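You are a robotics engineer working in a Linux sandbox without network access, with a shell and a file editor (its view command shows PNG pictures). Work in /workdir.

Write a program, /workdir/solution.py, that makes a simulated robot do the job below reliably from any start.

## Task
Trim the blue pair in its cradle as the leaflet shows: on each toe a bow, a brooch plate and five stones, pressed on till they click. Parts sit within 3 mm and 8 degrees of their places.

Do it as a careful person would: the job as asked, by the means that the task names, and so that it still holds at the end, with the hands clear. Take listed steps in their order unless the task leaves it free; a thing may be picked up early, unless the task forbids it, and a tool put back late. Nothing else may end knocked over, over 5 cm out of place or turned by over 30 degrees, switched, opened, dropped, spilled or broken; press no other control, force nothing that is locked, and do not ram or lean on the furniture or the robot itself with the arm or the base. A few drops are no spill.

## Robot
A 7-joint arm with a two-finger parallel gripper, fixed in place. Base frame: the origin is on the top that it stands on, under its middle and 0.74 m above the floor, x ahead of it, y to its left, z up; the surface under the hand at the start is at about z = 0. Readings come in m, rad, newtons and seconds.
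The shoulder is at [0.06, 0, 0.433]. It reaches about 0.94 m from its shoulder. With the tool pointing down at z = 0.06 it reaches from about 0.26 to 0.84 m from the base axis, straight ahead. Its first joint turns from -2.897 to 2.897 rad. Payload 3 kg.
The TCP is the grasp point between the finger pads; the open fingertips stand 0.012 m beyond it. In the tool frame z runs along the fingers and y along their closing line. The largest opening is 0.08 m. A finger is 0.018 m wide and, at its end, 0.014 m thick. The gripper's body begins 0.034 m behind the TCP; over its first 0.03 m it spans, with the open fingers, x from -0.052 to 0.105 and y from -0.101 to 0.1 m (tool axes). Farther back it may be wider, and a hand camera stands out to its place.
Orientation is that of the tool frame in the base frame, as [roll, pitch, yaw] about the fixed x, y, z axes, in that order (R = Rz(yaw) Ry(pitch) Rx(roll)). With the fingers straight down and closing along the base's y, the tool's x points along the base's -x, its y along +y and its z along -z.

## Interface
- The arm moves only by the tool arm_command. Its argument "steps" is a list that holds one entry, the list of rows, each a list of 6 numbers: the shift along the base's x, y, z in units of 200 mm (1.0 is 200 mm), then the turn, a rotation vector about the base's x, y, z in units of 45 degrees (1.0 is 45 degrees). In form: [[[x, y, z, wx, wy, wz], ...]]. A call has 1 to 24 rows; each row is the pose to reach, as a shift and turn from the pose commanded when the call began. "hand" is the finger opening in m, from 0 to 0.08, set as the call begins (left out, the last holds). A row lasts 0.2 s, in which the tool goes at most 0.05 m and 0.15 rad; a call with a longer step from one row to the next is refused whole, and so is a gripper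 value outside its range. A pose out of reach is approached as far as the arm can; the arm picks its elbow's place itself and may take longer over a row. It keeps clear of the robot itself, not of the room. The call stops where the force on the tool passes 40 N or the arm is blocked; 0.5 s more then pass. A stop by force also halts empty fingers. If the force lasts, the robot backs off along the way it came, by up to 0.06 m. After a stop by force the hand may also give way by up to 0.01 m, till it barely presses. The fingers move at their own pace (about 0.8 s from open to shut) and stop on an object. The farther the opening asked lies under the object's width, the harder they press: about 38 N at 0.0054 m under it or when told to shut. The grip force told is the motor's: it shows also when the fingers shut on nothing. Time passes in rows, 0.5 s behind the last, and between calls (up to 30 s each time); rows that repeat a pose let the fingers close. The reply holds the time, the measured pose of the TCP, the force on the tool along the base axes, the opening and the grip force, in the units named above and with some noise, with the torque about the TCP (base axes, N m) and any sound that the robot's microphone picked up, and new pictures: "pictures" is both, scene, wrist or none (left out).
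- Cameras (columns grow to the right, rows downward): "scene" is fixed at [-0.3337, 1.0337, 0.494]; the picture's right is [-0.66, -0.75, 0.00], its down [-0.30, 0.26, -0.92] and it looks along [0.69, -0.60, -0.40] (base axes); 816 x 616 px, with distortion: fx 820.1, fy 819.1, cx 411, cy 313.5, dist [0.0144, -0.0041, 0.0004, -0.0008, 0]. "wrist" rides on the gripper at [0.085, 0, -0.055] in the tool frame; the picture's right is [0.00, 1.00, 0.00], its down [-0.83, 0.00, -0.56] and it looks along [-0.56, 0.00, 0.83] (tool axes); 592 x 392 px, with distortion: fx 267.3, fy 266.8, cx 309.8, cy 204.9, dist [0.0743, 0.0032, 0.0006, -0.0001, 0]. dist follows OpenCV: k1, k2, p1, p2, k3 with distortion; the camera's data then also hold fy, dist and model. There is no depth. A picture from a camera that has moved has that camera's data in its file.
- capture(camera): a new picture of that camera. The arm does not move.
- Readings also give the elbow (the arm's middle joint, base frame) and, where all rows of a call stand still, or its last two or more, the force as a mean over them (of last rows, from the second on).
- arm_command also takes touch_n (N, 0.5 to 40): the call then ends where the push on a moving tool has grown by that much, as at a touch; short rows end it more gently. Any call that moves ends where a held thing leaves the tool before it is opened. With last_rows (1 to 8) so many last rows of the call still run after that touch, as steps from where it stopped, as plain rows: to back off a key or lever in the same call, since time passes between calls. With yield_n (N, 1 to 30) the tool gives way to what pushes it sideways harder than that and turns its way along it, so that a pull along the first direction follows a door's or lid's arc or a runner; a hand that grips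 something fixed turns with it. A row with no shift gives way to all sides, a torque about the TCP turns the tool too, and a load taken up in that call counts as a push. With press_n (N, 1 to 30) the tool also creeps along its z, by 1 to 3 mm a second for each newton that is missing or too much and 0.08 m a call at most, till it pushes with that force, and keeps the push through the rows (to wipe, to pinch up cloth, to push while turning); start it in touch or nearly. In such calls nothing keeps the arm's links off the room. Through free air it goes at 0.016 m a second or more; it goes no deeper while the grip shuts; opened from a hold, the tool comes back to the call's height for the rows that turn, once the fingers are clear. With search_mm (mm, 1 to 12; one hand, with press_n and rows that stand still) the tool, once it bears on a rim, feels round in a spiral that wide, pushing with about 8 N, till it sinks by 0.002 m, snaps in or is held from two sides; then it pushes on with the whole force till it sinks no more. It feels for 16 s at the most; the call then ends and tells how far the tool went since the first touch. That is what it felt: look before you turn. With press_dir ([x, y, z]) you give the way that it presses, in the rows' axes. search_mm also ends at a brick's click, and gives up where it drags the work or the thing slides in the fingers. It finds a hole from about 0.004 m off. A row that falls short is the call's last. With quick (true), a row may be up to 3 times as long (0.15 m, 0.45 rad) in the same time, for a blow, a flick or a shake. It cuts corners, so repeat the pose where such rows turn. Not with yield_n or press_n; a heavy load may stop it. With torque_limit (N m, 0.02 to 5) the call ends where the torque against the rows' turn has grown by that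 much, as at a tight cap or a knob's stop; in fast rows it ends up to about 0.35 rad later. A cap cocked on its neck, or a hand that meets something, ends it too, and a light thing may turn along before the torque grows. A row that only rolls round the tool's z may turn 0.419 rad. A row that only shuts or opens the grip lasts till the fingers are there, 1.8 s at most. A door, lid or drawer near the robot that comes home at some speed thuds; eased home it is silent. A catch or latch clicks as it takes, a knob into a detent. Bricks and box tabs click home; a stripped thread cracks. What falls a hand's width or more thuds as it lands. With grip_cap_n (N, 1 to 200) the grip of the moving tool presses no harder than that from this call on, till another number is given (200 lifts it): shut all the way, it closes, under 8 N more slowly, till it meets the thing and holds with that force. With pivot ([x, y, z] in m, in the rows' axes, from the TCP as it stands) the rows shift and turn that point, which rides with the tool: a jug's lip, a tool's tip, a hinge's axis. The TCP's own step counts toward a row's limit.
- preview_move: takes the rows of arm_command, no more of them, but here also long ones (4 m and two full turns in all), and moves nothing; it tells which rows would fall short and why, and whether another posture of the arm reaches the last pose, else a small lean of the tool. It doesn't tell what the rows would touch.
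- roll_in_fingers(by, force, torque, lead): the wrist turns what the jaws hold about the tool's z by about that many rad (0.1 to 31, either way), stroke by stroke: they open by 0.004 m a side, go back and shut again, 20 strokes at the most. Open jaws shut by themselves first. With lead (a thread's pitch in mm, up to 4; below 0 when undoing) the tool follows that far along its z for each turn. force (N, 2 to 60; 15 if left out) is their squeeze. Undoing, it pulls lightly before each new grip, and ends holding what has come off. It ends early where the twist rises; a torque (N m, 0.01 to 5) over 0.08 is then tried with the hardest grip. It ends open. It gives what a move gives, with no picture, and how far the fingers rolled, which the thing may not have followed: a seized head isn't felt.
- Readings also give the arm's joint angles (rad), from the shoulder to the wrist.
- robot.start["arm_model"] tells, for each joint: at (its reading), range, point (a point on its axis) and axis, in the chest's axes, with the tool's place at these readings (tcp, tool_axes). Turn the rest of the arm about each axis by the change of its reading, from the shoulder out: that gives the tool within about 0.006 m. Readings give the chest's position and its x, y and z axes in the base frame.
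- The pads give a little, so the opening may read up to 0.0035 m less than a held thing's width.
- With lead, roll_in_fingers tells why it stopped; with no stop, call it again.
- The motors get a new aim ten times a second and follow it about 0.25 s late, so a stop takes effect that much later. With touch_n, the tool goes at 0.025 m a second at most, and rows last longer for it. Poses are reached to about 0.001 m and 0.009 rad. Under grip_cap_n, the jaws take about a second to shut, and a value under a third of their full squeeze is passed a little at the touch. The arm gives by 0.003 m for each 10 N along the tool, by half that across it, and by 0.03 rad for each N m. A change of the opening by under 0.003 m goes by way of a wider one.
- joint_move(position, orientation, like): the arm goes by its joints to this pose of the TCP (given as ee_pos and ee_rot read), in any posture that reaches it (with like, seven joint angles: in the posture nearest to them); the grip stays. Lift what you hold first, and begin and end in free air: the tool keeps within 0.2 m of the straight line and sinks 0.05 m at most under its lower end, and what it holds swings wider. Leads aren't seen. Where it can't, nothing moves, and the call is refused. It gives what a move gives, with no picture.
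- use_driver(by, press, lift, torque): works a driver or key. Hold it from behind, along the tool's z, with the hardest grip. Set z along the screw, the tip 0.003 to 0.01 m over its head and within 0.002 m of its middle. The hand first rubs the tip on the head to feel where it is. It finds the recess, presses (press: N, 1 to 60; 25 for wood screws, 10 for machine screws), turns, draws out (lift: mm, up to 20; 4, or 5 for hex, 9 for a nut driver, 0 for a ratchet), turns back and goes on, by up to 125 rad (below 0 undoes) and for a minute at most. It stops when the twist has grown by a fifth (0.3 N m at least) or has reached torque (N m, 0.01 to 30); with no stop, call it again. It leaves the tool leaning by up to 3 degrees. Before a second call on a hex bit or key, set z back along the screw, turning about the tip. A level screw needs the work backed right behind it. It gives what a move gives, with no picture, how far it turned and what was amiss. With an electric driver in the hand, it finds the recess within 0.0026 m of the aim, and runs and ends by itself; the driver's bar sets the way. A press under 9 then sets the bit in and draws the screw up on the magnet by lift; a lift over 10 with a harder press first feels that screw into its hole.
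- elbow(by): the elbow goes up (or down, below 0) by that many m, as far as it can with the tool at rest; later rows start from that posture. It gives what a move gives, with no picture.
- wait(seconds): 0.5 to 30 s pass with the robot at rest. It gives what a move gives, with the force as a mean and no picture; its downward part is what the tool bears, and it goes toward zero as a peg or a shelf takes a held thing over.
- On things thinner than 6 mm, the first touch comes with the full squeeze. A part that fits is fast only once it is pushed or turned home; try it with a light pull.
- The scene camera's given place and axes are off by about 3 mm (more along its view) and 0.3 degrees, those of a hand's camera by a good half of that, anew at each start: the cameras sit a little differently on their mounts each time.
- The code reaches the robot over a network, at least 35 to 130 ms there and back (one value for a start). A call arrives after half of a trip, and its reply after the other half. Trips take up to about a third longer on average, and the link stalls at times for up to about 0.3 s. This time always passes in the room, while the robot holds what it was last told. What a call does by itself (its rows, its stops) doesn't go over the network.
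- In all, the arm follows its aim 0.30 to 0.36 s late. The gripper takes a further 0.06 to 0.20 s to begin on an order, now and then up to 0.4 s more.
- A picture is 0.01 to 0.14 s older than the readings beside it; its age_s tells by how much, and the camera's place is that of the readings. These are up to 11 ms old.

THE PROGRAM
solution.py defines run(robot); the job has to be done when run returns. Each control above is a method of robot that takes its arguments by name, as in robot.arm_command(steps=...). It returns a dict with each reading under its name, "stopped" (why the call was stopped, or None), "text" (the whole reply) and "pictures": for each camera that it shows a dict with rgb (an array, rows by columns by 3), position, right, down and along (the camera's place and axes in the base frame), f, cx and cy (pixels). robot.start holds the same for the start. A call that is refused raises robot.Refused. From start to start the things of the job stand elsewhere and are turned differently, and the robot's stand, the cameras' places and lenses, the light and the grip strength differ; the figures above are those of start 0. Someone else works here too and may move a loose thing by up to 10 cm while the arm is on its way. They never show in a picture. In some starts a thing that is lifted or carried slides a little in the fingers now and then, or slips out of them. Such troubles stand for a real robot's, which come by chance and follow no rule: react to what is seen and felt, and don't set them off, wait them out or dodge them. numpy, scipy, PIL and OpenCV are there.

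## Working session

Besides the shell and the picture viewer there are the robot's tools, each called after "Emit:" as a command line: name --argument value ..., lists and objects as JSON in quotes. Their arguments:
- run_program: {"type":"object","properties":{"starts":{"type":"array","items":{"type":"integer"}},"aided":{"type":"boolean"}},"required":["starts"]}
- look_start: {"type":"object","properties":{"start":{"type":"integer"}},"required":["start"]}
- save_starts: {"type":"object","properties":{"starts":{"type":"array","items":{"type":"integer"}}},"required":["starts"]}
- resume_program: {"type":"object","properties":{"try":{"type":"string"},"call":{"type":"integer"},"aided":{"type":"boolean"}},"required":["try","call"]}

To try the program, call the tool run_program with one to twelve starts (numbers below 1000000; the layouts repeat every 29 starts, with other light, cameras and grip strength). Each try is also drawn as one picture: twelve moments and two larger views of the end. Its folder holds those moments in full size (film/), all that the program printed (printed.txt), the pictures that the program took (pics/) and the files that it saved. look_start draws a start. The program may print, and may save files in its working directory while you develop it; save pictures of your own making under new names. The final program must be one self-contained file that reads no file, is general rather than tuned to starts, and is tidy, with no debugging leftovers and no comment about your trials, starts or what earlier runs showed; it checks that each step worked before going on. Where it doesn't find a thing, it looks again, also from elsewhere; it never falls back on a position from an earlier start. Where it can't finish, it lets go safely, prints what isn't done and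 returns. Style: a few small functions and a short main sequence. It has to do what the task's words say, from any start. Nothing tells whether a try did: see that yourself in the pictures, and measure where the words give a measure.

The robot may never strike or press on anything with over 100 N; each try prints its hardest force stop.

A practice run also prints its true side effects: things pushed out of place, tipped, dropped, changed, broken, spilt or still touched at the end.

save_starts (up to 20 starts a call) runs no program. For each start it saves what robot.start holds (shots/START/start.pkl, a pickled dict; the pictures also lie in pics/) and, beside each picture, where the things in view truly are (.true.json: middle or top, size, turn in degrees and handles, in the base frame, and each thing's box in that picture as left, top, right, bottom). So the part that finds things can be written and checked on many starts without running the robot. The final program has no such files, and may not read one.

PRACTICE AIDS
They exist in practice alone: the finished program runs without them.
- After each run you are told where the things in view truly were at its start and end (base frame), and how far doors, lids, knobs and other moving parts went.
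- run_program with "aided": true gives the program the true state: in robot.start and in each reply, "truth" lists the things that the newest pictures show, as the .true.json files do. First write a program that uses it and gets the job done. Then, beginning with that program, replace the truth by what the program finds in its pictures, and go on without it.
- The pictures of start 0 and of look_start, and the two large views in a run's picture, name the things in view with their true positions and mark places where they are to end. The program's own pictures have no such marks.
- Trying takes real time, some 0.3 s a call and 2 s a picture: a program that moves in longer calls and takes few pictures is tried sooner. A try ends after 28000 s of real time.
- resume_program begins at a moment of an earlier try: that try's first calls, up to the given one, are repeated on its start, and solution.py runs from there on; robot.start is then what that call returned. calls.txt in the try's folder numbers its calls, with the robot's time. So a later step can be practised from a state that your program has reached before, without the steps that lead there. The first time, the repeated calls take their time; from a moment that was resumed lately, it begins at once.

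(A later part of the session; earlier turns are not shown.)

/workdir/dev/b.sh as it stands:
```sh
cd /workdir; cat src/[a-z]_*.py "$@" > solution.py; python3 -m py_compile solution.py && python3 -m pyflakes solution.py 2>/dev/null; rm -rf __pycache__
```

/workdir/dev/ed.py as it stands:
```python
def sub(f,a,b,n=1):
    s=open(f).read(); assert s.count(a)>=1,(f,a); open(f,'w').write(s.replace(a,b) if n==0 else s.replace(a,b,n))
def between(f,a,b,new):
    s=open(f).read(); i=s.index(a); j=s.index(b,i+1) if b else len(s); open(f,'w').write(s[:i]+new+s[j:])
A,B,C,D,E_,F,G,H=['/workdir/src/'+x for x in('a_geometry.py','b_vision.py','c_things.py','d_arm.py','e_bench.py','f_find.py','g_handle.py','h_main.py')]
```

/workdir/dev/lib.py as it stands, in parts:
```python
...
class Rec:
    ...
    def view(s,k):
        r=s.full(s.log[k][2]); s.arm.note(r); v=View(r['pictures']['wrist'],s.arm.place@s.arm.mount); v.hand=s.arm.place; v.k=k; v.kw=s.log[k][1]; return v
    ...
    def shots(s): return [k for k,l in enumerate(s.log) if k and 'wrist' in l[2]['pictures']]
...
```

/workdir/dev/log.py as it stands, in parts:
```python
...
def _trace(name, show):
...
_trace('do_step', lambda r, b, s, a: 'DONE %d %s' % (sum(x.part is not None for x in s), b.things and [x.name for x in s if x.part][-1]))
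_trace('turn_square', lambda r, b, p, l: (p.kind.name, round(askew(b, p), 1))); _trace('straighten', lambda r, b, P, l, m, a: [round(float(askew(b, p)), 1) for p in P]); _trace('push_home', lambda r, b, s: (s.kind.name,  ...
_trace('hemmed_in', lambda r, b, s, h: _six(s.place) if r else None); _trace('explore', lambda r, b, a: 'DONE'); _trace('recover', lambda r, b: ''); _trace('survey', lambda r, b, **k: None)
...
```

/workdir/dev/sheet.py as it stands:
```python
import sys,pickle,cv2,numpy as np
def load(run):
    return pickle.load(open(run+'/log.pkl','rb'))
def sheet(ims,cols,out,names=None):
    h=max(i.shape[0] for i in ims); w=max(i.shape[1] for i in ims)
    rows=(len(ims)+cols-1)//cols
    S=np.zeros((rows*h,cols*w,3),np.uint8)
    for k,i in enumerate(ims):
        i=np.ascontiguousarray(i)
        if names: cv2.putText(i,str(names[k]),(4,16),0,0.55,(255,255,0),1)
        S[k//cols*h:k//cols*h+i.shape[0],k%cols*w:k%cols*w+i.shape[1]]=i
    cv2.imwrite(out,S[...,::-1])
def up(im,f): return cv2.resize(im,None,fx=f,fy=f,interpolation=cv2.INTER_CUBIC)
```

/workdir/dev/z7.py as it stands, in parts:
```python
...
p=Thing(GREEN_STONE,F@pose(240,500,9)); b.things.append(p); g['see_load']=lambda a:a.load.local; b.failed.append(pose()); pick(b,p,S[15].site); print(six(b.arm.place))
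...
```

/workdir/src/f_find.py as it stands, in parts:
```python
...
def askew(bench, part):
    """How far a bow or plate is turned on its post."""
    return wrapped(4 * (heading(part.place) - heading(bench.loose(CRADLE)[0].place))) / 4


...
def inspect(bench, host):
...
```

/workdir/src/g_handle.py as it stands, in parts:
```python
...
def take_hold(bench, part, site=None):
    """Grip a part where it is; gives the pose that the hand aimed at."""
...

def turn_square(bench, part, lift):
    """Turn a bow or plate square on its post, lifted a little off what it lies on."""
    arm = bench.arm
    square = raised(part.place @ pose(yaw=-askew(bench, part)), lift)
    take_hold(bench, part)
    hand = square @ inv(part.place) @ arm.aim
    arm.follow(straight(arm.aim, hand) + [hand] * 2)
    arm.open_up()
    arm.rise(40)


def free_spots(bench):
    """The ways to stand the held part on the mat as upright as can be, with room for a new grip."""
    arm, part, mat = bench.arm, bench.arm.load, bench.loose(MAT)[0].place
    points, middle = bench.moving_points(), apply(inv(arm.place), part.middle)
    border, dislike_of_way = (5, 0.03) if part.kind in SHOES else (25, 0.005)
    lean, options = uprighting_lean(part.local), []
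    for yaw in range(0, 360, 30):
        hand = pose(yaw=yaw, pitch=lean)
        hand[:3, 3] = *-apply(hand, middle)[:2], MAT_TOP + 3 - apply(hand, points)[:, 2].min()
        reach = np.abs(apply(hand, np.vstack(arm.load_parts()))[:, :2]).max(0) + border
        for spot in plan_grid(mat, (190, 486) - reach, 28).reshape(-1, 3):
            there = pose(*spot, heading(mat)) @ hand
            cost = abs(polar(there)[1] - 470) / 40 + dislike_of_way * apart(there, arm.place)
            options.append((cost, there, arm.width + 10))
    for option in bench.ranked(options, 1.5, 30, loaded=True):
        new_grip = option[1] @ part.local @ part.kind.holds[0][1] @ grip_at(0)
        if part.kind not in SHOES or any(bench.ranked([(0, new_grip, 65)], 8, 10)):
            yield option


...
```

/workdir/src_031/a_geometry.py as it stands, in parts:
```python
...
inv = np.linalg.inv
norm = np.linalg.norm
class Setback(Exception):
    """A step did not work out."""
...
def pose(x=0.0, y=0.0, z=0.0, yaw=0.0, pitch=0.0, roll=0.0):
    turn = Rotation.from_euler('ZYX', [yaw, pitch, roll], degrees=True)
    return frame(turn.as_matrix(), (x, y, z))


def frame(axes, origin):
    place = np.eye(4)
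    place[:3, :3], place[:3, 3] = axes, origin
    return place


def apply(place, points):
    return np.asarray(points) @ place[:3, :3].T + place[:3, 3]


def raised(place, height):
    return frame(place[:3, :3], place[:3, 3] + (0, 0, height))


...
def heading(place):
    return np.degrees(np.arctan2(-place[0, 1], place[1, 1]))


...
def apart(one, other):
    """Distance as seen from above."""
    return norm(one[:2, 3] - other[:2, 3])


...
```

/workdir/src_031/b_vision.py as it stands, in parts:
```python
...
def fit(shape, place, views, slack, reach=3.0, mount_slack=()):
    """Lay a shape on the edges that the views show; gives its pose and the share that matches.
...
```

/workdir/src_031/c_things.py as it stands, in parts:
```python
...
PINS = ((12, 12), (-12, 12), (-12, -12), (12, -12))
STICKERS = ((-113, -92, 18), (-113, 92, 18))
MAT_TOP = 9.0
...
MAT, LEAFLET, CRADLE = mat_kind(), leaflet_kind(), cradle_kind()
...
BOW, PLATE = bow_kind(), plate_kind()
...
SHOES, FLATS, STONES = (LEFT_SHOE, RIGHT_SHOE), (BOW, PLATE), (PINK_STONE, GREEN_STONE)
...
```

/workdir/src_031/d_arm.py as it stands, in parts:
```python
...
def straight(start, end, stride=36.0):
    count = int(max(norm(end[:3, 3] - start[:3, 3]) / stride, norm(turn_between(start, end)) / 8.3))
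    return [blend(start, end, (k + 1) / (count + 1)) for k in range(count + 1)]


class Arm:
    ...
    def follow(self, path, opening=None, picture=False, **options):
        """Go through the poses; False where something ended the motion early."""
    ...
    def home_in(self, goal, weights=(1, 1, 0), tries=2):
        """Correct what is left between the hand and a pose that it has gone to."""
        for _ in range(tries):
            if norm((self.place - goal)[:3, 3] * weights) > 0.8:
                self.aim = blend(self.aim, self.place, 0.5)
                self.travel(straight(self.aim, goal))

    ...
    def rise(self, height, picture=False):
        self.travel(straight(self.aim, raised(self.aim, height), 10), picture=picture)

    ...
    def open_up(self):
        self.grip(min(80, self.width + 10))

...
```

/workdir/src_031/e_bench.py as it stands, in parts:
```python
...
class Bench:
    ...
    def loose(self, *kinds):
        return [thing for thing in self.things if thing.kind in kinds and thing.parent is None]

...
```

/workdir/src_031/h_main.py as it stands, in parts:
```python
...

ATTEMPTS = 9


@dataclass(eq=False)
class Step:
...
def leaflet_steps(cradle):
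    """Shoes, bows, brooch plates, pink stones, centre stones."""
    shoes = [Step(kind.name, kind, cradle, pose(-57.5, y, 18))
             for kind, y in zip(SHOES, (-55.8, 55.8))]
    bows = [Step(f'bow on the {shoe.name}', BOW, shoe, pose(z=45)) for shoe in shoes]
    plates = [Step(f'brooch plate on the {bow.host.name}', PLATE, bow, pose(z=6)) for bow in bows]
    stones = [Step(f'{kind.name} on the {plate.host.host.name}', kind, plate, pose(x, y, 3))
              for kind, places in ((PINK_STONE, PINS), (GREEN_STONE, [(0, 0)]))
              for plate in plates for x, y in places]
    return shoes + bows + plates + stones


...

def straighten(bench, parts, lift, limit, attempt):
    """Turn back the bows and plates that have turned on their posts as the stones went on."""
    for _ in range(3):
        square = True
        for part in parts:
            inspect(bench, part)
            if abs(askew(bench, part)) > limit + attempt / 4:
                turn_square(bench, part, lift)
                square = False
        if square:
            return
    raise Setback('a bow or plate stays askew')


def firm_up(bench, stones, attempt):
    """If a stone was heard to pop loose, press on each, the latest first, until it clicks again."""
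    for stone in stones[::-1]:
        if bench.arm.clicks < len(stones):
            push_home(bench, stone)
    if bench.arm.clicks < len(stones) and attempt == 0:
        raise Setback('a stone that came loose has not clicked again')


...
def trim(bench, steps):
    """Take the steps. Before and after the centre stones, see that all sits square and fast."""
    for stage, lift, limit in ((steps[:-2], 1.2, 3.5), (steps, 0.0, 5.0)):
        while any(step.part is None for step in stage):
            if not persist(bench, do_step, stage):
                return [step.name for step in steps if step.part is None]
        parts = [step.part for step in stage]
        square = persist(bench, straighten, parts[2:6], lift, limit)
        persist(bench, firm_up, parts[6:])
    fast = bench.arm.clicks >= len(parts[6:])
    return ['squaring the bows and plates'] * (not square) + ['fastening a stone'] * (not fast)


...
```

View /workdir/v/a.png

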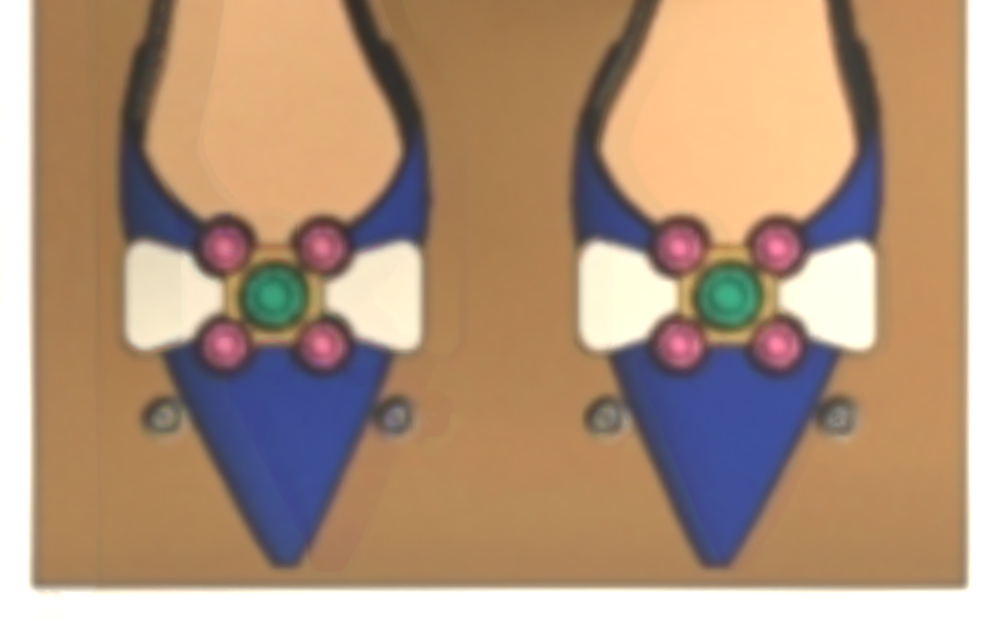

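```bash
cd /workdir
cd dev; cat > n4.py <<'E'
from lib import *
np.set_printoptions(precision=1)
E1=[];E2=[]
for d in sorted(glob.glob('/workdir/runs/032_*')):
    r=Rec(d.split('/')[-1]); cal=[f for l in r.log for f in l[1].get('fits',[]) if f[0]=='calibrate'][-1][3]
    k=int([l for l in open(d+'/out.txt') if '] straighten' in l][-1][1:].split()[0])
    ks=[j for j in r.shots() if j<=k][-2:]; T={}
    c=[t for l in r.log for t in (l[2].get('truth') or []) if 'cradle' in t['name']][-1]
    for j in ks:
        fs=r.log[j][1]['fits']; f=max(fs,key=lambda f:f[4]); v=r.view(j); v.eye=f[5]; P=f[3]
        near=[1000*np.array(t['centre'][:2]) for t in r.log[j][2]['truth'] if ('pink' in t['name'] or 'plate' in t['name']) and norm(1000*np.array(t['centre'][:2])-P[:2,3])<22]
        tp=np.mean(near,0); C,q=fit(CRADLE.shape,cal,[v],(2,2,0,1),4)
        tc=pose(*1000*np.array(c['centre'][:2]),9,c['yaw']+90 if c['yaw']==-90 else heading(cal))
        a,b,t=apply(inv(cal),P[:3,3])[:2],apply(inv(C),P[:3,3])[:2],apply(inv(tc),np.r_[tp,0])[:2]
        print(d[-3:],len(near),'plate err',P[:2,3]-tp,'true rel',t,'err cal',a-t,'err same view',b-t,round(q,2)); E1.append(a-t);E2.append(b-t)
np.set_printoptions(precision=2); print(np.mean(E1,0),np.std(E1,0),np.mean(E2,0),np.std(E2,0))
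E
python3 n4.py
```

```text
291 5 plate err [ 0.5 -0.4] true rel [-58.  -54.6] err cal [-0.4  0.4] err same view [0.8 0.7] 0.59
291 5 plate err [ 0.6 -0.6] true rel [-60.3  54.8] err cal [-0.6  0.6] err same view [0.9 0.5] 0.67
293 5 plate err [-0.3  0.2] true rel [-59.1 -56.2] err cal [ 0.4 -0.2] err same view [1.1 0.3] 0.61
293 5 plate err [0.1 0.1] true rel [-58.4  55.4] err cal [0.5 0.3] err same view [0.9 0.6] 0.56
297 5 plate err [0.6 0.2] true rel [-57. -54.] err cal [0.8 0.2] err same view [1.6 0.1] 0.52
297 5 plate err [ 0.3 -0.2] true rel [-60.  57.] err cal [ 0.8 -0.2] err same view [2.4 0.2] 0.33
299 5 plate err [ 0.3 -0.2] true rel [-57.  -55.6] err cal [0.4 0. ] err same view [ 1.8 -0.1] 0.53
299 5 plate err [ 0.6 -0.4] true rel [-58.  56.] err cal [ 1.1 -0.3] err same view [ 0.5 -0.4] 0.45
301 5 plate err [-0.   0.6] true rel [-58. -57.] err cal [-0.1  0.5] err same view [-0.1  0.4] 0.44
301 5 plate err [-0.2  0.2] true rel [-55.   54.4] err cal [0.3 0.1] err same view [1.2 0.1] 0.55
305 5 plate err [ 0.8 -0.2] true rel [-56.4 -55.5] err cal [0.3 1. ] err same view [1.3 0.6] 0.56
305 5 plate err [ 0.7 -0.5] true rel [-58.8  54.8] err cal [0.4 0.7] err same view [0.3 0.4] 0.45
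306 5 plate err [-0.1  0.1] true rel [-57. -54.] err cal [-0.5  0.3] err same view [-0.1 -0.4] 0.41
306 5 plate err [-0.   0.4] true rel [-58.   57.8] err cal [0.2 0.7] err same view [1.3 0.2] 0.49
307 5 plate err [0.6 0. ] true rel [-56.4 -55. ] err cal [0.8 0.2] err same view [ 1.4 -0.1] 0.35
307 5 plate err [0.6 0.2] true rel [-58.  58.] err cal [0.9 0.3] err same view [0.3 0.2] 0.31
311 5 plate err [0.8 0.1] true rel [-58. -57.] err cal [0.9 0.1] err same view [1.9 0. ] 0.44
311 5 plate err [ 0.2 -0.1] true rel [-57.6  57.6] err cal [ 0.5 -0. ] err same view [ 0.9 -0. ] 0.32
312 5 plate err [0.6 0.3] true rel [-57.  -56.4] err cal [0.3 0.6] err same view [1.8 0.2] 0.61
312 5 plate err [ 0.3 -0. ] true rel [-58.6  57.6] err cal [0.5 0.2] err same view [0.2 0.1] 0.46
313 5 plate err [ 0.4 -0. ] true rel [-57.7 -56.4] err cal [-0.5 -0.4] err same view [0.3 0.3] 0.75
313 5 plate err [ 0.4 -0.4] true rel [-57.1  53.9] err cal [-0.8 -0.2] err same view [ 1. -0.] 0.68
[0.28 0.23] [0.54 0.35] [0.99 0.17] [0.66 0.29]
```

```bash
cd /workdir; python3 - <<'E'
exec(open('dev/ed.py').read())
sub(C,"STICKERS = (","SHOE_SLOTS = [pose(-58, 56.8 * side, 18, -0.4 * side) for side in (-1, 1)]\nSTICKERS = (")
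sub(H,"""    shoes = [Step(kind.name, kind, cradle, pose(-57.5, y, 18))
             for kind, y in zip(SHOES, (-55.8, 55.8))]
""","""    shoes = [Step(kind.name, kind, cradle, slot) for kind, slot in zip(SHOES, SHOE_SLOTS)]
""")
between(G,"def turn_square","def free_spots",'''def due_place(bench, part):
    """Where a bow or plate belongs: square on a shoe that stands in the middle of its play."""
    cradle, place = bench.loose(CRADLE)[0].place, part.place @ pose(yaw=-askew(bench, part))
    post = min((cradle @ slot for slot in SHOE_SLOTS), key=lambda post: apart(post, place))
    return frame(place[:3, :3], (*post[:2, 3], place[2, 3]))


def set_true(bench, part, lift):
    """Lift a bow or plate a little on its post and take it to its due place, with the shoe."""
    arm, due = bench.arm, raised(due_place(bench, part), lift)
    take_hold(bench, part)
    hand = due @ inv(part.place) @ arm.aim
    arm.follow(straight(arm.aim, hand) + [hand] * 2)
    arm.home_in(hand, tries=1)
    arm.open_up()
    arm.rise(40)


''')
between(H,"def straighten","def firm_up",'''def straighten(bench, parts, lift, limit, attempt):
    """Put right the bows, plates and shoes that have turned or crept as the stones went on."""
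    for _ in range(3):
        true = True
        for part in parts:
            inspect(bench, part)
            creep = apart(part.place, due_place(bench, part)) if part.kind is PLATE else 0
            if abs(askew(bench, part)) > limit + attempt / 4 or creep > CREEP + attempt / 8:
                set_true(bench, part, lift)
                true = False
        if true:
            return
    raise Setback('a bow, plate or shoe stays out of true')


''')
sub(H,"ATTEMPTS = 9\n","ATTEMPTS = 9\nCREEP = 1.8                 # how far a toe may be left from the middle of its play\n")
sub(H,"square = persist","true = persist")
sub(H,"['squaring the bows and plates'] * (not square)","['setting the parts true'] * (not true)")
sub('dev/log.py',"_trace('turn_square', lambda r, b, p, l: (p.kind.name, round(askew(b, p), 1))); _trace('straighten', lambda r, b, P, l, m, a: [round(float(askew(b, p)), 1) for p in P])",
 "_off = lambda b, p: np.round((inv(b.loose(CRADLE)[0].place)[:3, :3] @ (p.place - due_place(b, p))[:3, 3])[:2], 1).tolist()\n_trace('set_true', lambda r, b, p, l: (p.kind.name, round(float(askew(b, p)), 1), _off(b, p), 'F', b.arm.force.tolist())); _trace('straighten', lambda r, b, P, l, m, a: ([round(float(askew(b, p)), 1) for p in P], [_off(b, p) for p in P[2:]]))")
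E
grep -n "turn_square" dev/*.py src/*.py; printf '\n\nCREEP = 1.0\n' > dev/creep.py; sed -i 's/turn_square/set_true/g' dev/z7.py dev/inject*.py; python3 dev/z7.py 2>&1 | tail -3; sh dev/b.sh dev/log.py dev/creep.py
```

```text
dev/z7.py:24:    s.part.local=s.slot@pose(yaw=13); turn_square(b,s.part,1.2)
the centre stone did not go home
[ 484.4  194.5    9.  -165.     0.     0. ]
[400. 200.  60.  -0.   0.   0.]
```

Emit:
run_program --starts '[319,321,323,324,327,332,334,344,345,347]' --aided true

```text
start 319: the program ran to its end; ended at 851 s after 436 calls; force stops 0; side effects: none; picture: runs/034_start319/film.png
truly, at the start (base frame, m): shoe cradle middle [0.375, 0.32, 0.027], turned -90.0 degrees; blue left shoe middle [0.413, -0.08, 0.063], turned -99.0 degrees; blue right shoe middle [0.466, 0.127, 0.061], turned 78.0 degrees; white bow middle [0.23, 0.68, 0.024], turned -90.0 degrees; gold brooch plate middle [0.373, 0.68, 0.025], turned -90.0 degrees; white bow middle [0.298, 0.68, 0.024], turned -90.0 degrees; gold brooch plate middle [0.447, 0.68, 0.025], turned -90.0 degrees; pink stone middle [0.232, 0.753, 0.015], turned 139.0 degrees; pink stone middle [0.458, 0.474, 0.015], turned -8.0 degrees; pink stone middle [0.187, 0.569, 0.015], turned 10.0 degrees; pink stone middle [0.243, 0.514, 0.015], turned 94.0 degrees; green centre stone middle [0.46, 0.565, 0.018], turned 128.0 degrees; pink stone middle [0.437, 0.614, 0.015], turned 60.0 degrees; pink stone middle [0.203, 0.762, 0.015], turned -1.0 degrees; pink stone middle [0.172, 0.701, 0.015], turned 135.0 degrees; pink stone middle [0.334, 0.464, 0.015], turned -113.0 degrees
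truly, at the end (base frame, m): shoe cradle middle [0.375, 0.32, 0.027], turned -90.0 degrees; blue left shoe middle [0.374, 0.264, 0.081], turned 90.0 degrees; blue right shoe middle [0.373, 0.376, 0.081], turned 89.0 degrees; white bow middle [0.317, 0.263, 0.075], turned -91.0 degrees; gold brooch plate middle [0.317, 0.263, 0.082], turned 0.0 degrees; white bow middle [0.316, 0.377, 0.075], turned -90.0 degrees; gold brooch plate middle [0.316, 0.377, 0.082], turned -90.0 degrees; pink stone middle [0.304, 0.365, 0.087], turned -161.0 degrees; pink stone middle [0.305, 0.275, 0.087], turned 82.0 degrees; pink stone middle [0.329, 0.275, 0.087], turned 67.0 degrees; pink stone middle [0.329, 0.251, 0.087], turned 32.0 degrees; green centre stone middle [0.317, 0.376, 0.09], turned 130.0 degrees; pink stone middle [0.304, 0.389, 0.087], turned 30.0 degrees; pink stone middle [0.328, 0.365, 0.087], turned 118.0 degrees; pink stone middle [0.328, 0.389, 0.087], turned -162.0 degrees; pink stone middle [0.305, 0.251, 0.087], turned 167.0 degrees
Both shoes are trimmed.
cpu 178 calls 437

start 321: the program ran to its end; ended at 888 s after 442 calls; force stops 0; side effects: none; picture: runs/034_start321/film.png
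truly, at the start (base frame, m): shoe cradle middle [0.513, -0.035, 0.027], turned 49.0 degrees; blue left shoe middle [0.25, -0.271, 0.063], turned 45.0 degrees; blue right shoe middle [0.331, -0.19, 0.063], turned 45.0 degrees; white bow middle [0.644, 0.318, 0.024], turned -135.0 degrees; gold brooch plate middle [0.745, 0.217, 0.025], turned -135.0 degrees; white bow middle [0.692, 0.27, 0.024], turned -135.0 degrees; gold brooch plate middle [0.797, 0.165, 0.025], turned -135.0 degrees; pink stone middle [0.73, 0.151, 0.015], turned -100.0 degrees; pink stone middle [0.566, 0.342, 0.015], turned -68.0 degrees; pink stone middle [0.716, 0.339, 0.015], turned 103.0 degrees; pink stone middle [0.652, 0.181, 0.015], turned 171.0 degrees; green centre stone middle [0.775, 0.086, 0.018], turned 108.0 degrees; pink stone middle [0.8, 0.242, 0.015], turned 4.0 degrees; pink stone middle [0.483, 0.283, 0.006], turned 63.0 degrees; pink stone middle [0.528, 0.196, 0.015], turned 169.0 degrees; pink stone middle [0.375, 0.095, 0.015], turned -86.0 degrees
truly, at the end (base frame, m): shoe cradle middle [0.514, -0.035, 0.027], turned 49.0 degrees; blue left shoe middle [0.552, 0.006, 0.081], turned -131.0 degrees; blue right shoe middle [0.478, -0.08, 0.081], turned -131.0 degrees; white bow middle [0.594, -0.032, 0.075], turned -132.0 degrees; gold brooch plate middle [0.595, -0.032, 0.082], turned -41.0 degrees; white bow middle [0.522, -0.117, 0.075], turned -132.0 degrees; gold brooch plate middle [0.521, -0.117, 0.082], turned 139.0 degrees; pink stone middle [0.519, -0.1, 0.087], turned 174.0 degrees; pink stone middle [0.612, -0.031, 0.087], turned -33.0 degrees; pink stone middle [0.504, -0.119, 0.087], turned 152.0 degrees; pink stone middle [0.594, -0.015, 0.087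], turned 101.0 degrees; green centre stone middle [0.521, -0.117, 0.09], turned 80.0 degrees; pink stone middle [0.522, -0.134, 0.087], turned -82.0 degrees; pink stone middle [0.596, -0.049, 0.087], turned -146.0 degrees; pink stone middle [0.578, -0.033, 0.087], turned 145.0 degrees; pink stone middle [0.538, -0.116, 0.087], turned -63.0 degrees
Both shoes are trimmed.
cpu 203 calls 443

start 323: the program ran to its end; ended at 921 s after 458 calls; force stops 0; side effects: none; picture: runs/034_start323/film.png
truly, at the start (base frame, m): shoe cradle middle [0.202, -0.372, 0.027], turned -82.0 degrees; blue left shoe middle [-0.115, -0.368, 0.063], turned 0.0 degrees; blue right shoe middle [0.0, -0.368, 0.063], turned 0.0 degrees; white bow middle [0.58, -0.23, 0.024], turned -180.0 degrees; gold brooch plate middle [0.58, -0.373, 0.025], turned 180.0 degrees; white bow middle [0.58, -0.298, 0.024], turned -180.0 degrees; gold brooch plate middle [0.58, -0.447, 0.025], turned 180.0 degrees; pink stone middle [0.642, -0.519, 0.015], turned 88.0 degrees; pink stone middle [0.507, -0.216, 0.015], turned 44.0 degrees; pink stone middle [0.664, -0.483, 0.015], turned -147.0 degrees; pink stone middle [0.398, -0.337, 0.015], turned 92.0 degrees; green centre stone middle [0.646, -0.264, 0.018], turned -25.0 degrees; pink stone middle [0.165, -0.206, 0.015], turned 84.0 degrees; pink stone middle [0.427, -0.335, 0.015], turned -31.0 degrees; pink stone middle [0.367, -0.464, 0.015], turned -62.0 degrees; pink stone middle [0.525, -0.174, 0.015], turned -151.0 degrees
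truly, at the end (base frame, m): shoe cradle middle [0.202, -0.372, 0.027], turned -82.0 degrees; blue left shoe middle [0.208, -0.429, 0.081], turned 97.0 degrees; blue right shoe middle [0.193, -0.316, 0.081], turned 98.0 degrees; white bow middle [0.152, -0.436, 0.075], turned 97.0 degrees; gold brooch plate middle [0.152, -0.436, 0.082], turned -172.0 degrees; white bow middle [0.137, -0.323, 0.075], turned 98.0 degrees; gold brooch plate middle [0.137, -0.323, 0.082], turned -172.0 degrees; pink stone middle [0.151, -0.333, 0.087], turned 126.0 degrees; pink stone middle [0.138, -0.426, 0.087], turned 82.0 degrees; pink stone middle [0.127, -0.337, 0.087], turned -124.0 degrees; pink stone middle [0.162, -0.423, 0.087], turned 102.0 degrees; green centre stone middle [0.137, -0.323, 0.09], turned -93.0 degrees; pink stone middle [0.124, -0.313, 0.087], turned 153.0 degrees; pink stone middle [0.165, -0.447, 0.087], turned -6.0 degrees; pink stone middle [0.147, -0.31, 0.087], turned -36.0 degrees; pink stone middle [0.142, -0.45, 0.087], turned 112.0 degrees
Both shoes are trimmed.
cpu 206 calls 459

start 324: the program ran to its end; ended at 865 s after 440 calls; force stops 0; side effects: none; picture: runs/034_start324/film.png
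truly, at the start (base frame, m): shoe cradle middle [0.375, 0.27, 0.027], turned -90.0 degrees; blue left shoe middle [0.369, -0.065, 0.063], turned 90.0 degrees; blue right shoe middle [0.368, 0.05, 0.063], turned 90.0 degrees; white bow middle [0.23, 0.63, 0.024], turned -90.0 degrees; gold brooch plate middle [0.373, 0.63, 0.025], turned -90.0 degrees; white bow middle [0.298, 0.63, 0.024], turned -90.0 degrees; gold brooch plate middle [0.447, 0.63, 0.025], turned -90.0 degrees; pink stone middle [0.452, 0.448, 0.015], turned 97.0 degrees; pink stone middle [0.253, 0.447, 0.015], turned -151.0 degrees; pink stone middle [0.405, 0.439, 0.015], turned 178.0 degrees; pink stone middle [0.356, 0.716, 0.015], turned -53.0 degrees; green centre stone middle [0.175, 0.444, 0.018], turned -161.0 degrees; pink stone middle [0.5, 0.408, 0.015], turned 24.0 degrees; pink stone middle [0.444, 0.543, 0.015], turned -42.0 degrees; pink stone middle [0.304, 0.693, 0.015], turned -83.0 degrees; pink stone middle [0.172, 0.589, 0.015], turned 55.0 degrees
truly, at the end (base frame, m): shoe cradle middle [0.375, 0.27, 0.027], turned -90.0 degrees; blue left shoe middle [0.374, 0.214, 0.081], turned 91.0 degrees; blue right shoe middle [0.372, 0.326, 0.081], turned 90.0 degrees; white bow middle [0.318, 0.212, 0.075], turned -90.0 degrees; gold brooch plate middle [0.317, 0.213, 0.082], turned -179.0 degrees; white bow middle [0.316, 0.327, 0.075], turned -90.0 degrees; gold brooch plate middle [0.316, 0.327, 0.082], turned -180.0 degrees; pink stone middle [0.305, 0.201, 0.087], turned 98.0 degrees; pink stone middle [0.329, 0.201, 0.087], turned 180.0 degrees; pink stone middle [0.305, 0.225, 0.087], turned 90.0 degrees; pink stone middle [0.304, 0.315, 0.087], turned 7.0 degrees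; green centre stone middle [0.317, 0.213, 0.09], turned 171.0 degrees; pink stone middle [0.329, 0.225, 0.087], turned -71.0 degrees; pink stone middle [0.328, 0.339, 0.087], turned 17.0 degrees; pink stone middle [0.304, 0.339, 0.087], turned -155.0 degrees; pink stone middle [0.328, 0.315, 0.087], turned -19.0 degrees
Both shoes are trimmed.
cpu 252 calls 441

start 327: the program ran to its end; ended at 1016 s after 492 calls; force stops 0; side effects: none; picture: runs/034_start327/film.png
truly, at the start (base frame, m): shoe cradle middle [0.413, 0.186, 0.027], turned 179.0 degrees; blue left shoe middle [0.449, -0.15, 0.063], turned -88.0 degrees; blue right shoe middle [0.365, -0.037, 0.063], turned 95.0 degrees; white bow middle [0.23, 0.58, 0.024], turned -90.0 degrees; gold brooch plate middle [0.373, 0.58, 0.025], turned -90.0 degrees; white bow middle [0.298, 0.58, 0.024], turned -90.0 degrees; gold brooch plate middle [0.447, 0.58, 0.025], turned -90.0 degrees; pink stone middle [0.441, 0.419, 0.015], turned -51.0 degrees; pink stone middle [0.48, 0.441, 0.015], turned -17.0 degrees; pink stone middle [0.144, 0.456, 0.006], turned -44.0 degrees; pink stone middle [0.305, 0.639, 0.015], turned 7.0 degrees; green centre stone middle [0.206, 0.643, 0.018], turned -17.0 degrees; pink stone middle [0.199, 0.469, 0.015], turned 2.0 degrees; pink stone middle [0.311, 0.364, 0.015], turned 21.0 degrees; pink stone middle [0.228, 0.207, 0.015], turned 109.0 degrees; pink stone middle [0.23, 0.368, 0.015], turned -118.0 degrees
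truly, at the end (base frame, m): shoe cradle middle [0.413, 0.186, 0.027], turned 179.0 degrees; blue left shoe middle [0.357, 0.19, 0.081], turned -1.0 degrees; blue right shoe middle [0.469, 0.187, 0.081], turned -1.0 degrees; white bow middle [0.357, 0.247, 0.075], turned 179.0 degrees; gold brooch plate middle [0.357, 0.246, 0.082], turned -94.0 degrees; white bow middle [0.471, 0.244, 0.075], turned 179.0 degrees; gold brooch plate middle [0.472, 0.244, 0.082], turned -91.0 degrees; pink stone middle [0.484, 0.255, 0.087], turned 23.0 degrees; pink stone middle [0.46, 0.256, 0.087], turned -49.0 degrees; pink stone middle [0.346, 0.259, 0.087], turned -94.0 degrees; pink stone middle [0.459, 0.232, 0.087], turned 62.0 degrees; green centre stone middle [0.471, 0.244, 0.09], turned -64.0 degrees; pink stone middle [0.37, 0.257, 0.087], turned -2.0 degrees; pink stone middle [0.345, 0.235, 0.087], turned 97.0 degrees; pink stone middle [0.483, 0.231, 0.087], turned -103.0 degrees; pink stone middle [0.368, 0.233, 0.087], turned 179.0 degrees
Both shoes are trimmed.
cpu 299 calls 493

start 332: the program ran to its end; ended at 1053 s after 529 calls; force stops 0; side effects: none; picture: runs/034_start332/film.png
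truly, at the start (base frame, m): shoe cradle middle [0.375, 0.22, 0.027], turned -90.0 degrees; blue left shoe middle [0.377, -0.165, 0.063], turned 95.0 degrees; blue right shoe middle [0.368, 0.0, 0.063], turned 90.0 degrees; white bow middle [0.23, 0.58, 0.024], turned -90.0 degrees; gold brooch plate middle [0.373, 0.58, 0.025], turned -90.0 degrees; white bow middle [0.298, 0.58, 0.024], turned -90.0 degrees; gold brooch plate middle [0.447, 0.58, 0.025], turned -90.0 degrees; pink stone middle [0.339, 0.456, 0.015], turned -64.0 degrees; pink stone middle [0.127, 0.438, 0.007], turned -90.0 degrees; pink stone middle [0.437, 0.68, 0.015], turned 134.0 degrees; pink stone middle [0.225, 0.647, 0.015], turned -15.0 degrees; green centre stone middle [0.344, 0.375, 0.018], turned -66.0 degrees; pink stone middle [0.171, 0.547, 0.015], turned 9.0 degrees; pink stone middle [0.453, 0.43, 0.015], turned 74.0 degrees; pink stone middle [0.494, 0.378, 0.015], turned -178.0 degrees; pink stone middle [0.211, 0.192, 0.015], turned 42.0 degrees
truly, at the end (base frame, m): shoe cradle middle [0.375, 0.22, 0.027], turned -90.0 degrees; blue left shoe middle [0.373, 0.163, 0.081], turned 90.0 degrees; blue right shoe middle [0.375, 0.276, 0.081], turned 90.0 degrees; white bow middle [0.317, 0.164, 0.075], turned -90.0 degrees; gold brooch plate middle [0.317, 0.163, 0.082], turned 0.0 degrees; white bow middle [0.318, 0.276, 0.075], turned -91.0 degrees; gold brooch plate middle [0.318, 0.276, 0.082], turned 0.0 degrees; pink stone middle [0.33, 0.264, 0.087], turned 112.0 degrees; pink stone middle [0.306, 0.264, 0.087], turned -164.0 degrees; pink stone middle [0.33, 0.288, 0.087], turned 73.0 degrees; green centre stone middle [0.317, 0.163, 0.09], turned -95.0 degrees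; pink stone middle [0.329, 0.175, 0.087], turned 68.0 degrees; pink stone middle [0.306, 0.288, 0.087], turned 44.0 degrees; pink stone middle [0.305, 0.151, 0.087], turned -88.0 degrees; pink stone middle [0.305, 0.175, 0.087], turned -47.0 degrees; green centre stone middle [0.318, 0.276, 0.09], turned -2.0 degrees
Both shoes are trimmed.
cpu 268 calls 530

start 334: the program ran to its end; ended at 792 s after 387 calls; force stops 0; side effects: none; picture: runs/034_start334/film.png
truly, at the start (base frame, m): shoe cradle middle [0.415, -0.096, 0.027], turned -126.0 degrees; blue left shoe middle [0.179, -0.342, 0.063], turned 45.0 degrees; blue right shoe middle [0.26, -0.261, 0.063], turned 45.0 degrees; white bow middle [0.573, 0.247, 0.024], turned -135.0 degrees; gold brooch plate middle [0.674, 0.146, 0.025], turned -135.0 degrees; white bow middle [0.621, 0.199, 0.024], turned -135.0 degrees; gold brooch plate middle [0.726, 0.094, 0.025], turned -135.0 degrees; pink stone middle [0.503, 0.143, 0.015], turned -121.0 degrees; pink stone middle [0.446, 0.147, 0.015], turned -138.0 degrees; pink stone middle [0.602, 0.022, 0.015], turned -84.0 degrees; pink stone middle [0.688, 0.006, 0.015], turned -148.0 degrees; green centre stone middle [0.361, 0.122, 0.018], turned -99.0 degrees; pink stone middle [0.43, 0.229, 0.006], turned 108.0 degrees; pink stone middle [0.485, 0.286, 0.006], turned 97.0 degrees; pink stone middle [0.489, 0.234, 0.015], turned 16.0 degrees; pink stone middle [0.784, 0.158, 0.015], turned 79.0 degrees
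truly, at the end (base frame, m): shoe cradle middle [0.415, -0.096, 0.027], turned -126.0 degrees; blue left shoe middle [0.381, -0.14, 0.081], turned 54.0 degrees; blue right shoe middle [0.447, -0.049, 0.081], turned 53.0 degrees; white bow middle [0.336, -0.106, 0.075], turned -126.0 degrees; gold brooch plate middle [0.335, -0.107, 0.082], turned 143.0 degrees; white bow middle [0.402, -0.015, 0.075], turned -126.0 degrees; gold brooch plate middle [0.402, -0.015, 0.082], turned -36.0 degrees; pink stone middle [0.333, -0.09, 0.087], turned -173.0 degrees; pink stone middle [0.404, -0.032, 0.087], turned -175.0 degrees; pink stone middle [0.385, -0.018, 0.087], turned -44.0 degrees; pink stone middle [0.418, -0.012, 0.087], turned -79.0 degrees; green centre stone middle [0.336, -0.106, 0.09], turned -151.0 degrees; pink stone middle [0.319, -0.109, 0.087], turned 151.0 degrees; pink stone middle [0.352, -0.104, 0.087], turned -21.0 degrees; pink stone middle [0.399, 0.002, 0.087], turned 14.0 degrees; green centre stone middle [0.402, -0.015, 0.09], turned -140.0 degrees
Both shoes are trimmed.
cpu 209 calls 388

start 344: the program ran to its end; ended at 1347 s after 689 calls; force stops 1, the hardest at 40 N; side effects: none; picture: runs/034_start344/film.png
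truly, at the start (base frame, m): shoe cradle middle [0.375, 0.22, 0.027], turned -90.0 degrees; blue left shoe middle [0.321, -0.161, 0.063], turned 92.0 degrees; blue right shoe middle [0.42, -0.009, 0.063], turned 69.0 degrees; white bow middle [0.23, 0.58, 0.024], turned -90.0 degrees; gold brooch plate middle [0.373, 0.58, 0.025], turned -90.0 degrees; white bow middle [0.298, 0.58, 0.024], turned -90.0 degrees; gold brooch plate middle [0.447, 0.58, 0.025], turned -90.0 degrees; pink stone middle [0.148, 0.428, 0.006], turned -89.0 degrees; pink stone middle [0.389, 0.504, 0.015], turned -166.0 degrees; pink stone middle [0.237, 0.452, 0.015], turned 174.0 degrees; pink stone middle [0.367, 0.361, 0.015], turned 15.0 degrees; green centre stone middle [0.178, 0.224, 0.018], turned 96.0 degrees; pink stone middle [0.519, 0.443, 0.015], turned 3.0 degrees; pink stone middle [0.263, 0.48, 0.015], turned 153.0 degrees; pink stone middle [0.33, 0.402, 0.015], turned -160.0 degrees; pink stone middle [0.517, 0.415, 0.015], turned -89.0 degrees
truly, at the end (base frame, m): shoe cradle middle [0.375, 0.22, 0.027], turned -90.0 degrees; blue left shoe middle [0.373, 0.164, 0.081], turned 91.0 degrees; blue right shoe middle [0.373, 0.277, 0.081], turned 90.0 degrees; white bow middle [0.317, 0.164, 0.075], turned -90.0 degrees; gold brooch plate middle [0.317, 0.163, 0.082], turned 180.0 degrees; white bow middle [0.317, 0.277, 0.075], turned -90.0 degrees; gold brooch plate middle [0.317, 0.278, 0.082], turned 180.0 degrees; pink stone middle [0.305, 0.266, 0.087], turned 132.0 degrees; pink stone middle [0.329, 0.266, 0.087], turned 146.0 degrees; pink stone middle [0.305, 0.175, 0.087], turned 40.0 degrees; pink stone middle [0.305, 0.151, 0.087], turned -14.0 degrees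; green centre stone middle [0.316, 0.277, 0.09], turned 49.0 degrees; pink stone middle [0.305, 0.29, 0.087], turned 139.0 degrees; pink stone middle [0.329, 0.175, 0.087], turned 138.0 degrees; pink stone middle [0.329, 0.29, 0.087], turned -146.0 degrees; green centre stone middle [0.316, 0.163, 0.09], turned 77.0 degrees
Both shoes are trimmed.
cpu 373 calls 690

start 345: the program ran to its end; ended at 732 s after 354 calls; force stops 0; side effects: none; picture: runs/034_start345/film.png
truly, at the start (base frame, m): shoe cradle middle [0.491, -0.039, 0.027], turned -135.0 degrees; blue left shoe middle [0.231, -0.318, 0.063], turned 36.0 degrees; blue right shoe middle [0.363, -0.244, 0.063], turned -125.0 degrees; white bow middle [0.643, 0.318, 0.024], turned -135.0 degrees; gold brooch plate middle [0.745, 0.217, 0.025], turned -135.0 degrees; white bow middle [0.692, 0.27, 0.024], turned -135.0 degrees; gold brooch plate middle [0.797, 0.165, 0.025], turned -135.0 degrees; pink stone middle [0.857, 0.235, 0.015], turned -40.0 degrees; pink stone middle [0.637, 0.124, 0.015], turned 121.0 degrees; pink stone middle [0.474, 0.274, 0.006], turned -146.0 degrees; pink stone middle [0.702, 0.045, 0.015], turned 172.0 degrees; green centre stone middle [0.398, 0.124, 0.018], turned 83.0 degrees; pink stone middle [0.648, 0.058, 0.015], turned 79.0 degrees; pink stone middle [0.367, 0.073, 0.015], turned 26.0 degrees; pink stone middle [0.679, 0.027, 0.015], turned 144.0 degrees; pink stone middle [0.577, 0.141, 0.015], turned -14.0 degrees
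truly, at the end (base frame, m): shoe cradle middle [0.492, -0.039, 0.027], turned -135.0 degrees; blue left shoe middle [0.451, -0.077, 0.081], turned 45.0 degrees; blue right shoe middle [0.53, 0.002, 0.081], turned 45.0 degrees; white bow middle [0.41, -0.039, 0.075], turned -135.0 degrees; gold brooch plate middle [0.41, -0.038, 0.082], turned -45.0 degrees; white bow middle [0.491, 0.042, 0.075], turned -135.0 degrees; gold brooch plate middle [0.491, 0.042, 0.082], turned 136.0 degrees; pink stone middle [0.491, 0.025, 0.087], turned -129.0 degrees; pink stone middle [0.427, -0.038, 0.087], turned -163.0 degrees; pink stone middle [0.393, -0.038, 0.087], turned -115.0 degrees; pink stone middle [0.49, 0.059, 0.087], turned 158.0 degrees; green centre stone middle [0.41, -0.038, 0.09], turned 52.0 degrees; pink stone middle [0.41, -0.021, 0.087], turned -26.0 degrees; pink stone middle [0.474, 0.042, 0.087], turned 104.0 degrees; pink stone middle [0.508, 0.042, 0.087], turned 130.0 degrees; pink stone middle [0.41, -0.055, 0.087], turned -29.0 degrees
Both shoes are trimmed.
cpu 188 calls 355

start 347: the program ran to its end; ended at 868 s after 451 calls; force stops 0; side effects: none; picture: runs/034_start347/film.png
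truly, at the start (base frame, m): shoe cradle middle [0.562, 0.032, 0.027], turned -135.0 degrees; blue left shoe middle [0.349, -0.276, 0.063], turned 53.0 degrees; blue right shoe middle [0.395, -0.062, 0.063], turned 51.0 degrees; white bow middle [0.714, 0.389, 0.024], turned -135.0 degrees; gold brooch plate middle [0.815, 0.288, 0.025], turned -135.0 degrees; white bow middle [0.762, 0.341, 0.024], turned -135.0 degrees; gold brooch plate middle [0.868, 0.235, 0.025], turned -135.0 degrees; pink stone middle [0.409, 0.136, 0.015], turned 75.0 degrees; pink stone middle [0.651, 0.421, 0.015], turned -148.0 degrees; pink stone middle [0.762, 0.027, 0.015], turned 13.0 degrees; pink stone middle [0.788, 0.099, 0.015], turned -102.0 degrees; green centre stone middle [0.532, 0.384, 0.009], turned -128.0 degrees; pink stone middle [0.823, 0.153, 0.015], turned -123.0 degrees; pink stone middle [0.514, 0.265, 0.015], turned 35.0 degrees; pink stone middle [0.587, 0.267, 0.015], turned 39.0 degrees; pink stone middle [0.552, 0.273, 0.015], turned 134.0 degrees
truly, at the end (base frame, m): shoe cradle middle [0.562, 0.032, 0.027], turned -135.0 degrees; blue left shoe middle [0.521, -0.006, 0.081], turned 46.0 degrees; blue right shoe middle [0.601, 0.073, 0.081], turned 45.0 degrees; white bow middle [0.481, 0.034, 0.075], turned -135.0 degrees; gold brooch plate middle [0.481, 0.033, 0.082], turned 45.0 degrees; white bow middle [0.561, 0.113, 0.075], turned -135.0 degrees; gold brooch plate middle [0.561, 0.113, 0.082], turned 135.0 degrees; pink stone middle [0.464, 0.032, 0.087], turned 1.0 degrees; pink stone middle [0.561, 0.13, 0.087], turned 123.0 degrees; pink stone middle [0.481, 0.016, 0.087], turned -16.0 degrees; pink stone middle [0.544, 0.113, 0.087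], turned -86.0 degrees; green centre stone middle [0.481, 0.033, 0.09], turned -172.0 degrees; pink stone middle [0.561, 0.096, 0.087], turned -155.0 degrees; pink stone middle [0.498, 0.033, 0.087], turned -9.0 degrees; pink stone middle [0.578, 0.113, 0.087], turned 23.0 degrees; pink stone middle [0.481, 0.05, 0.087], turned -165.0 degrees
Both shoes are trimmed.
cpu 232 calls 452
```

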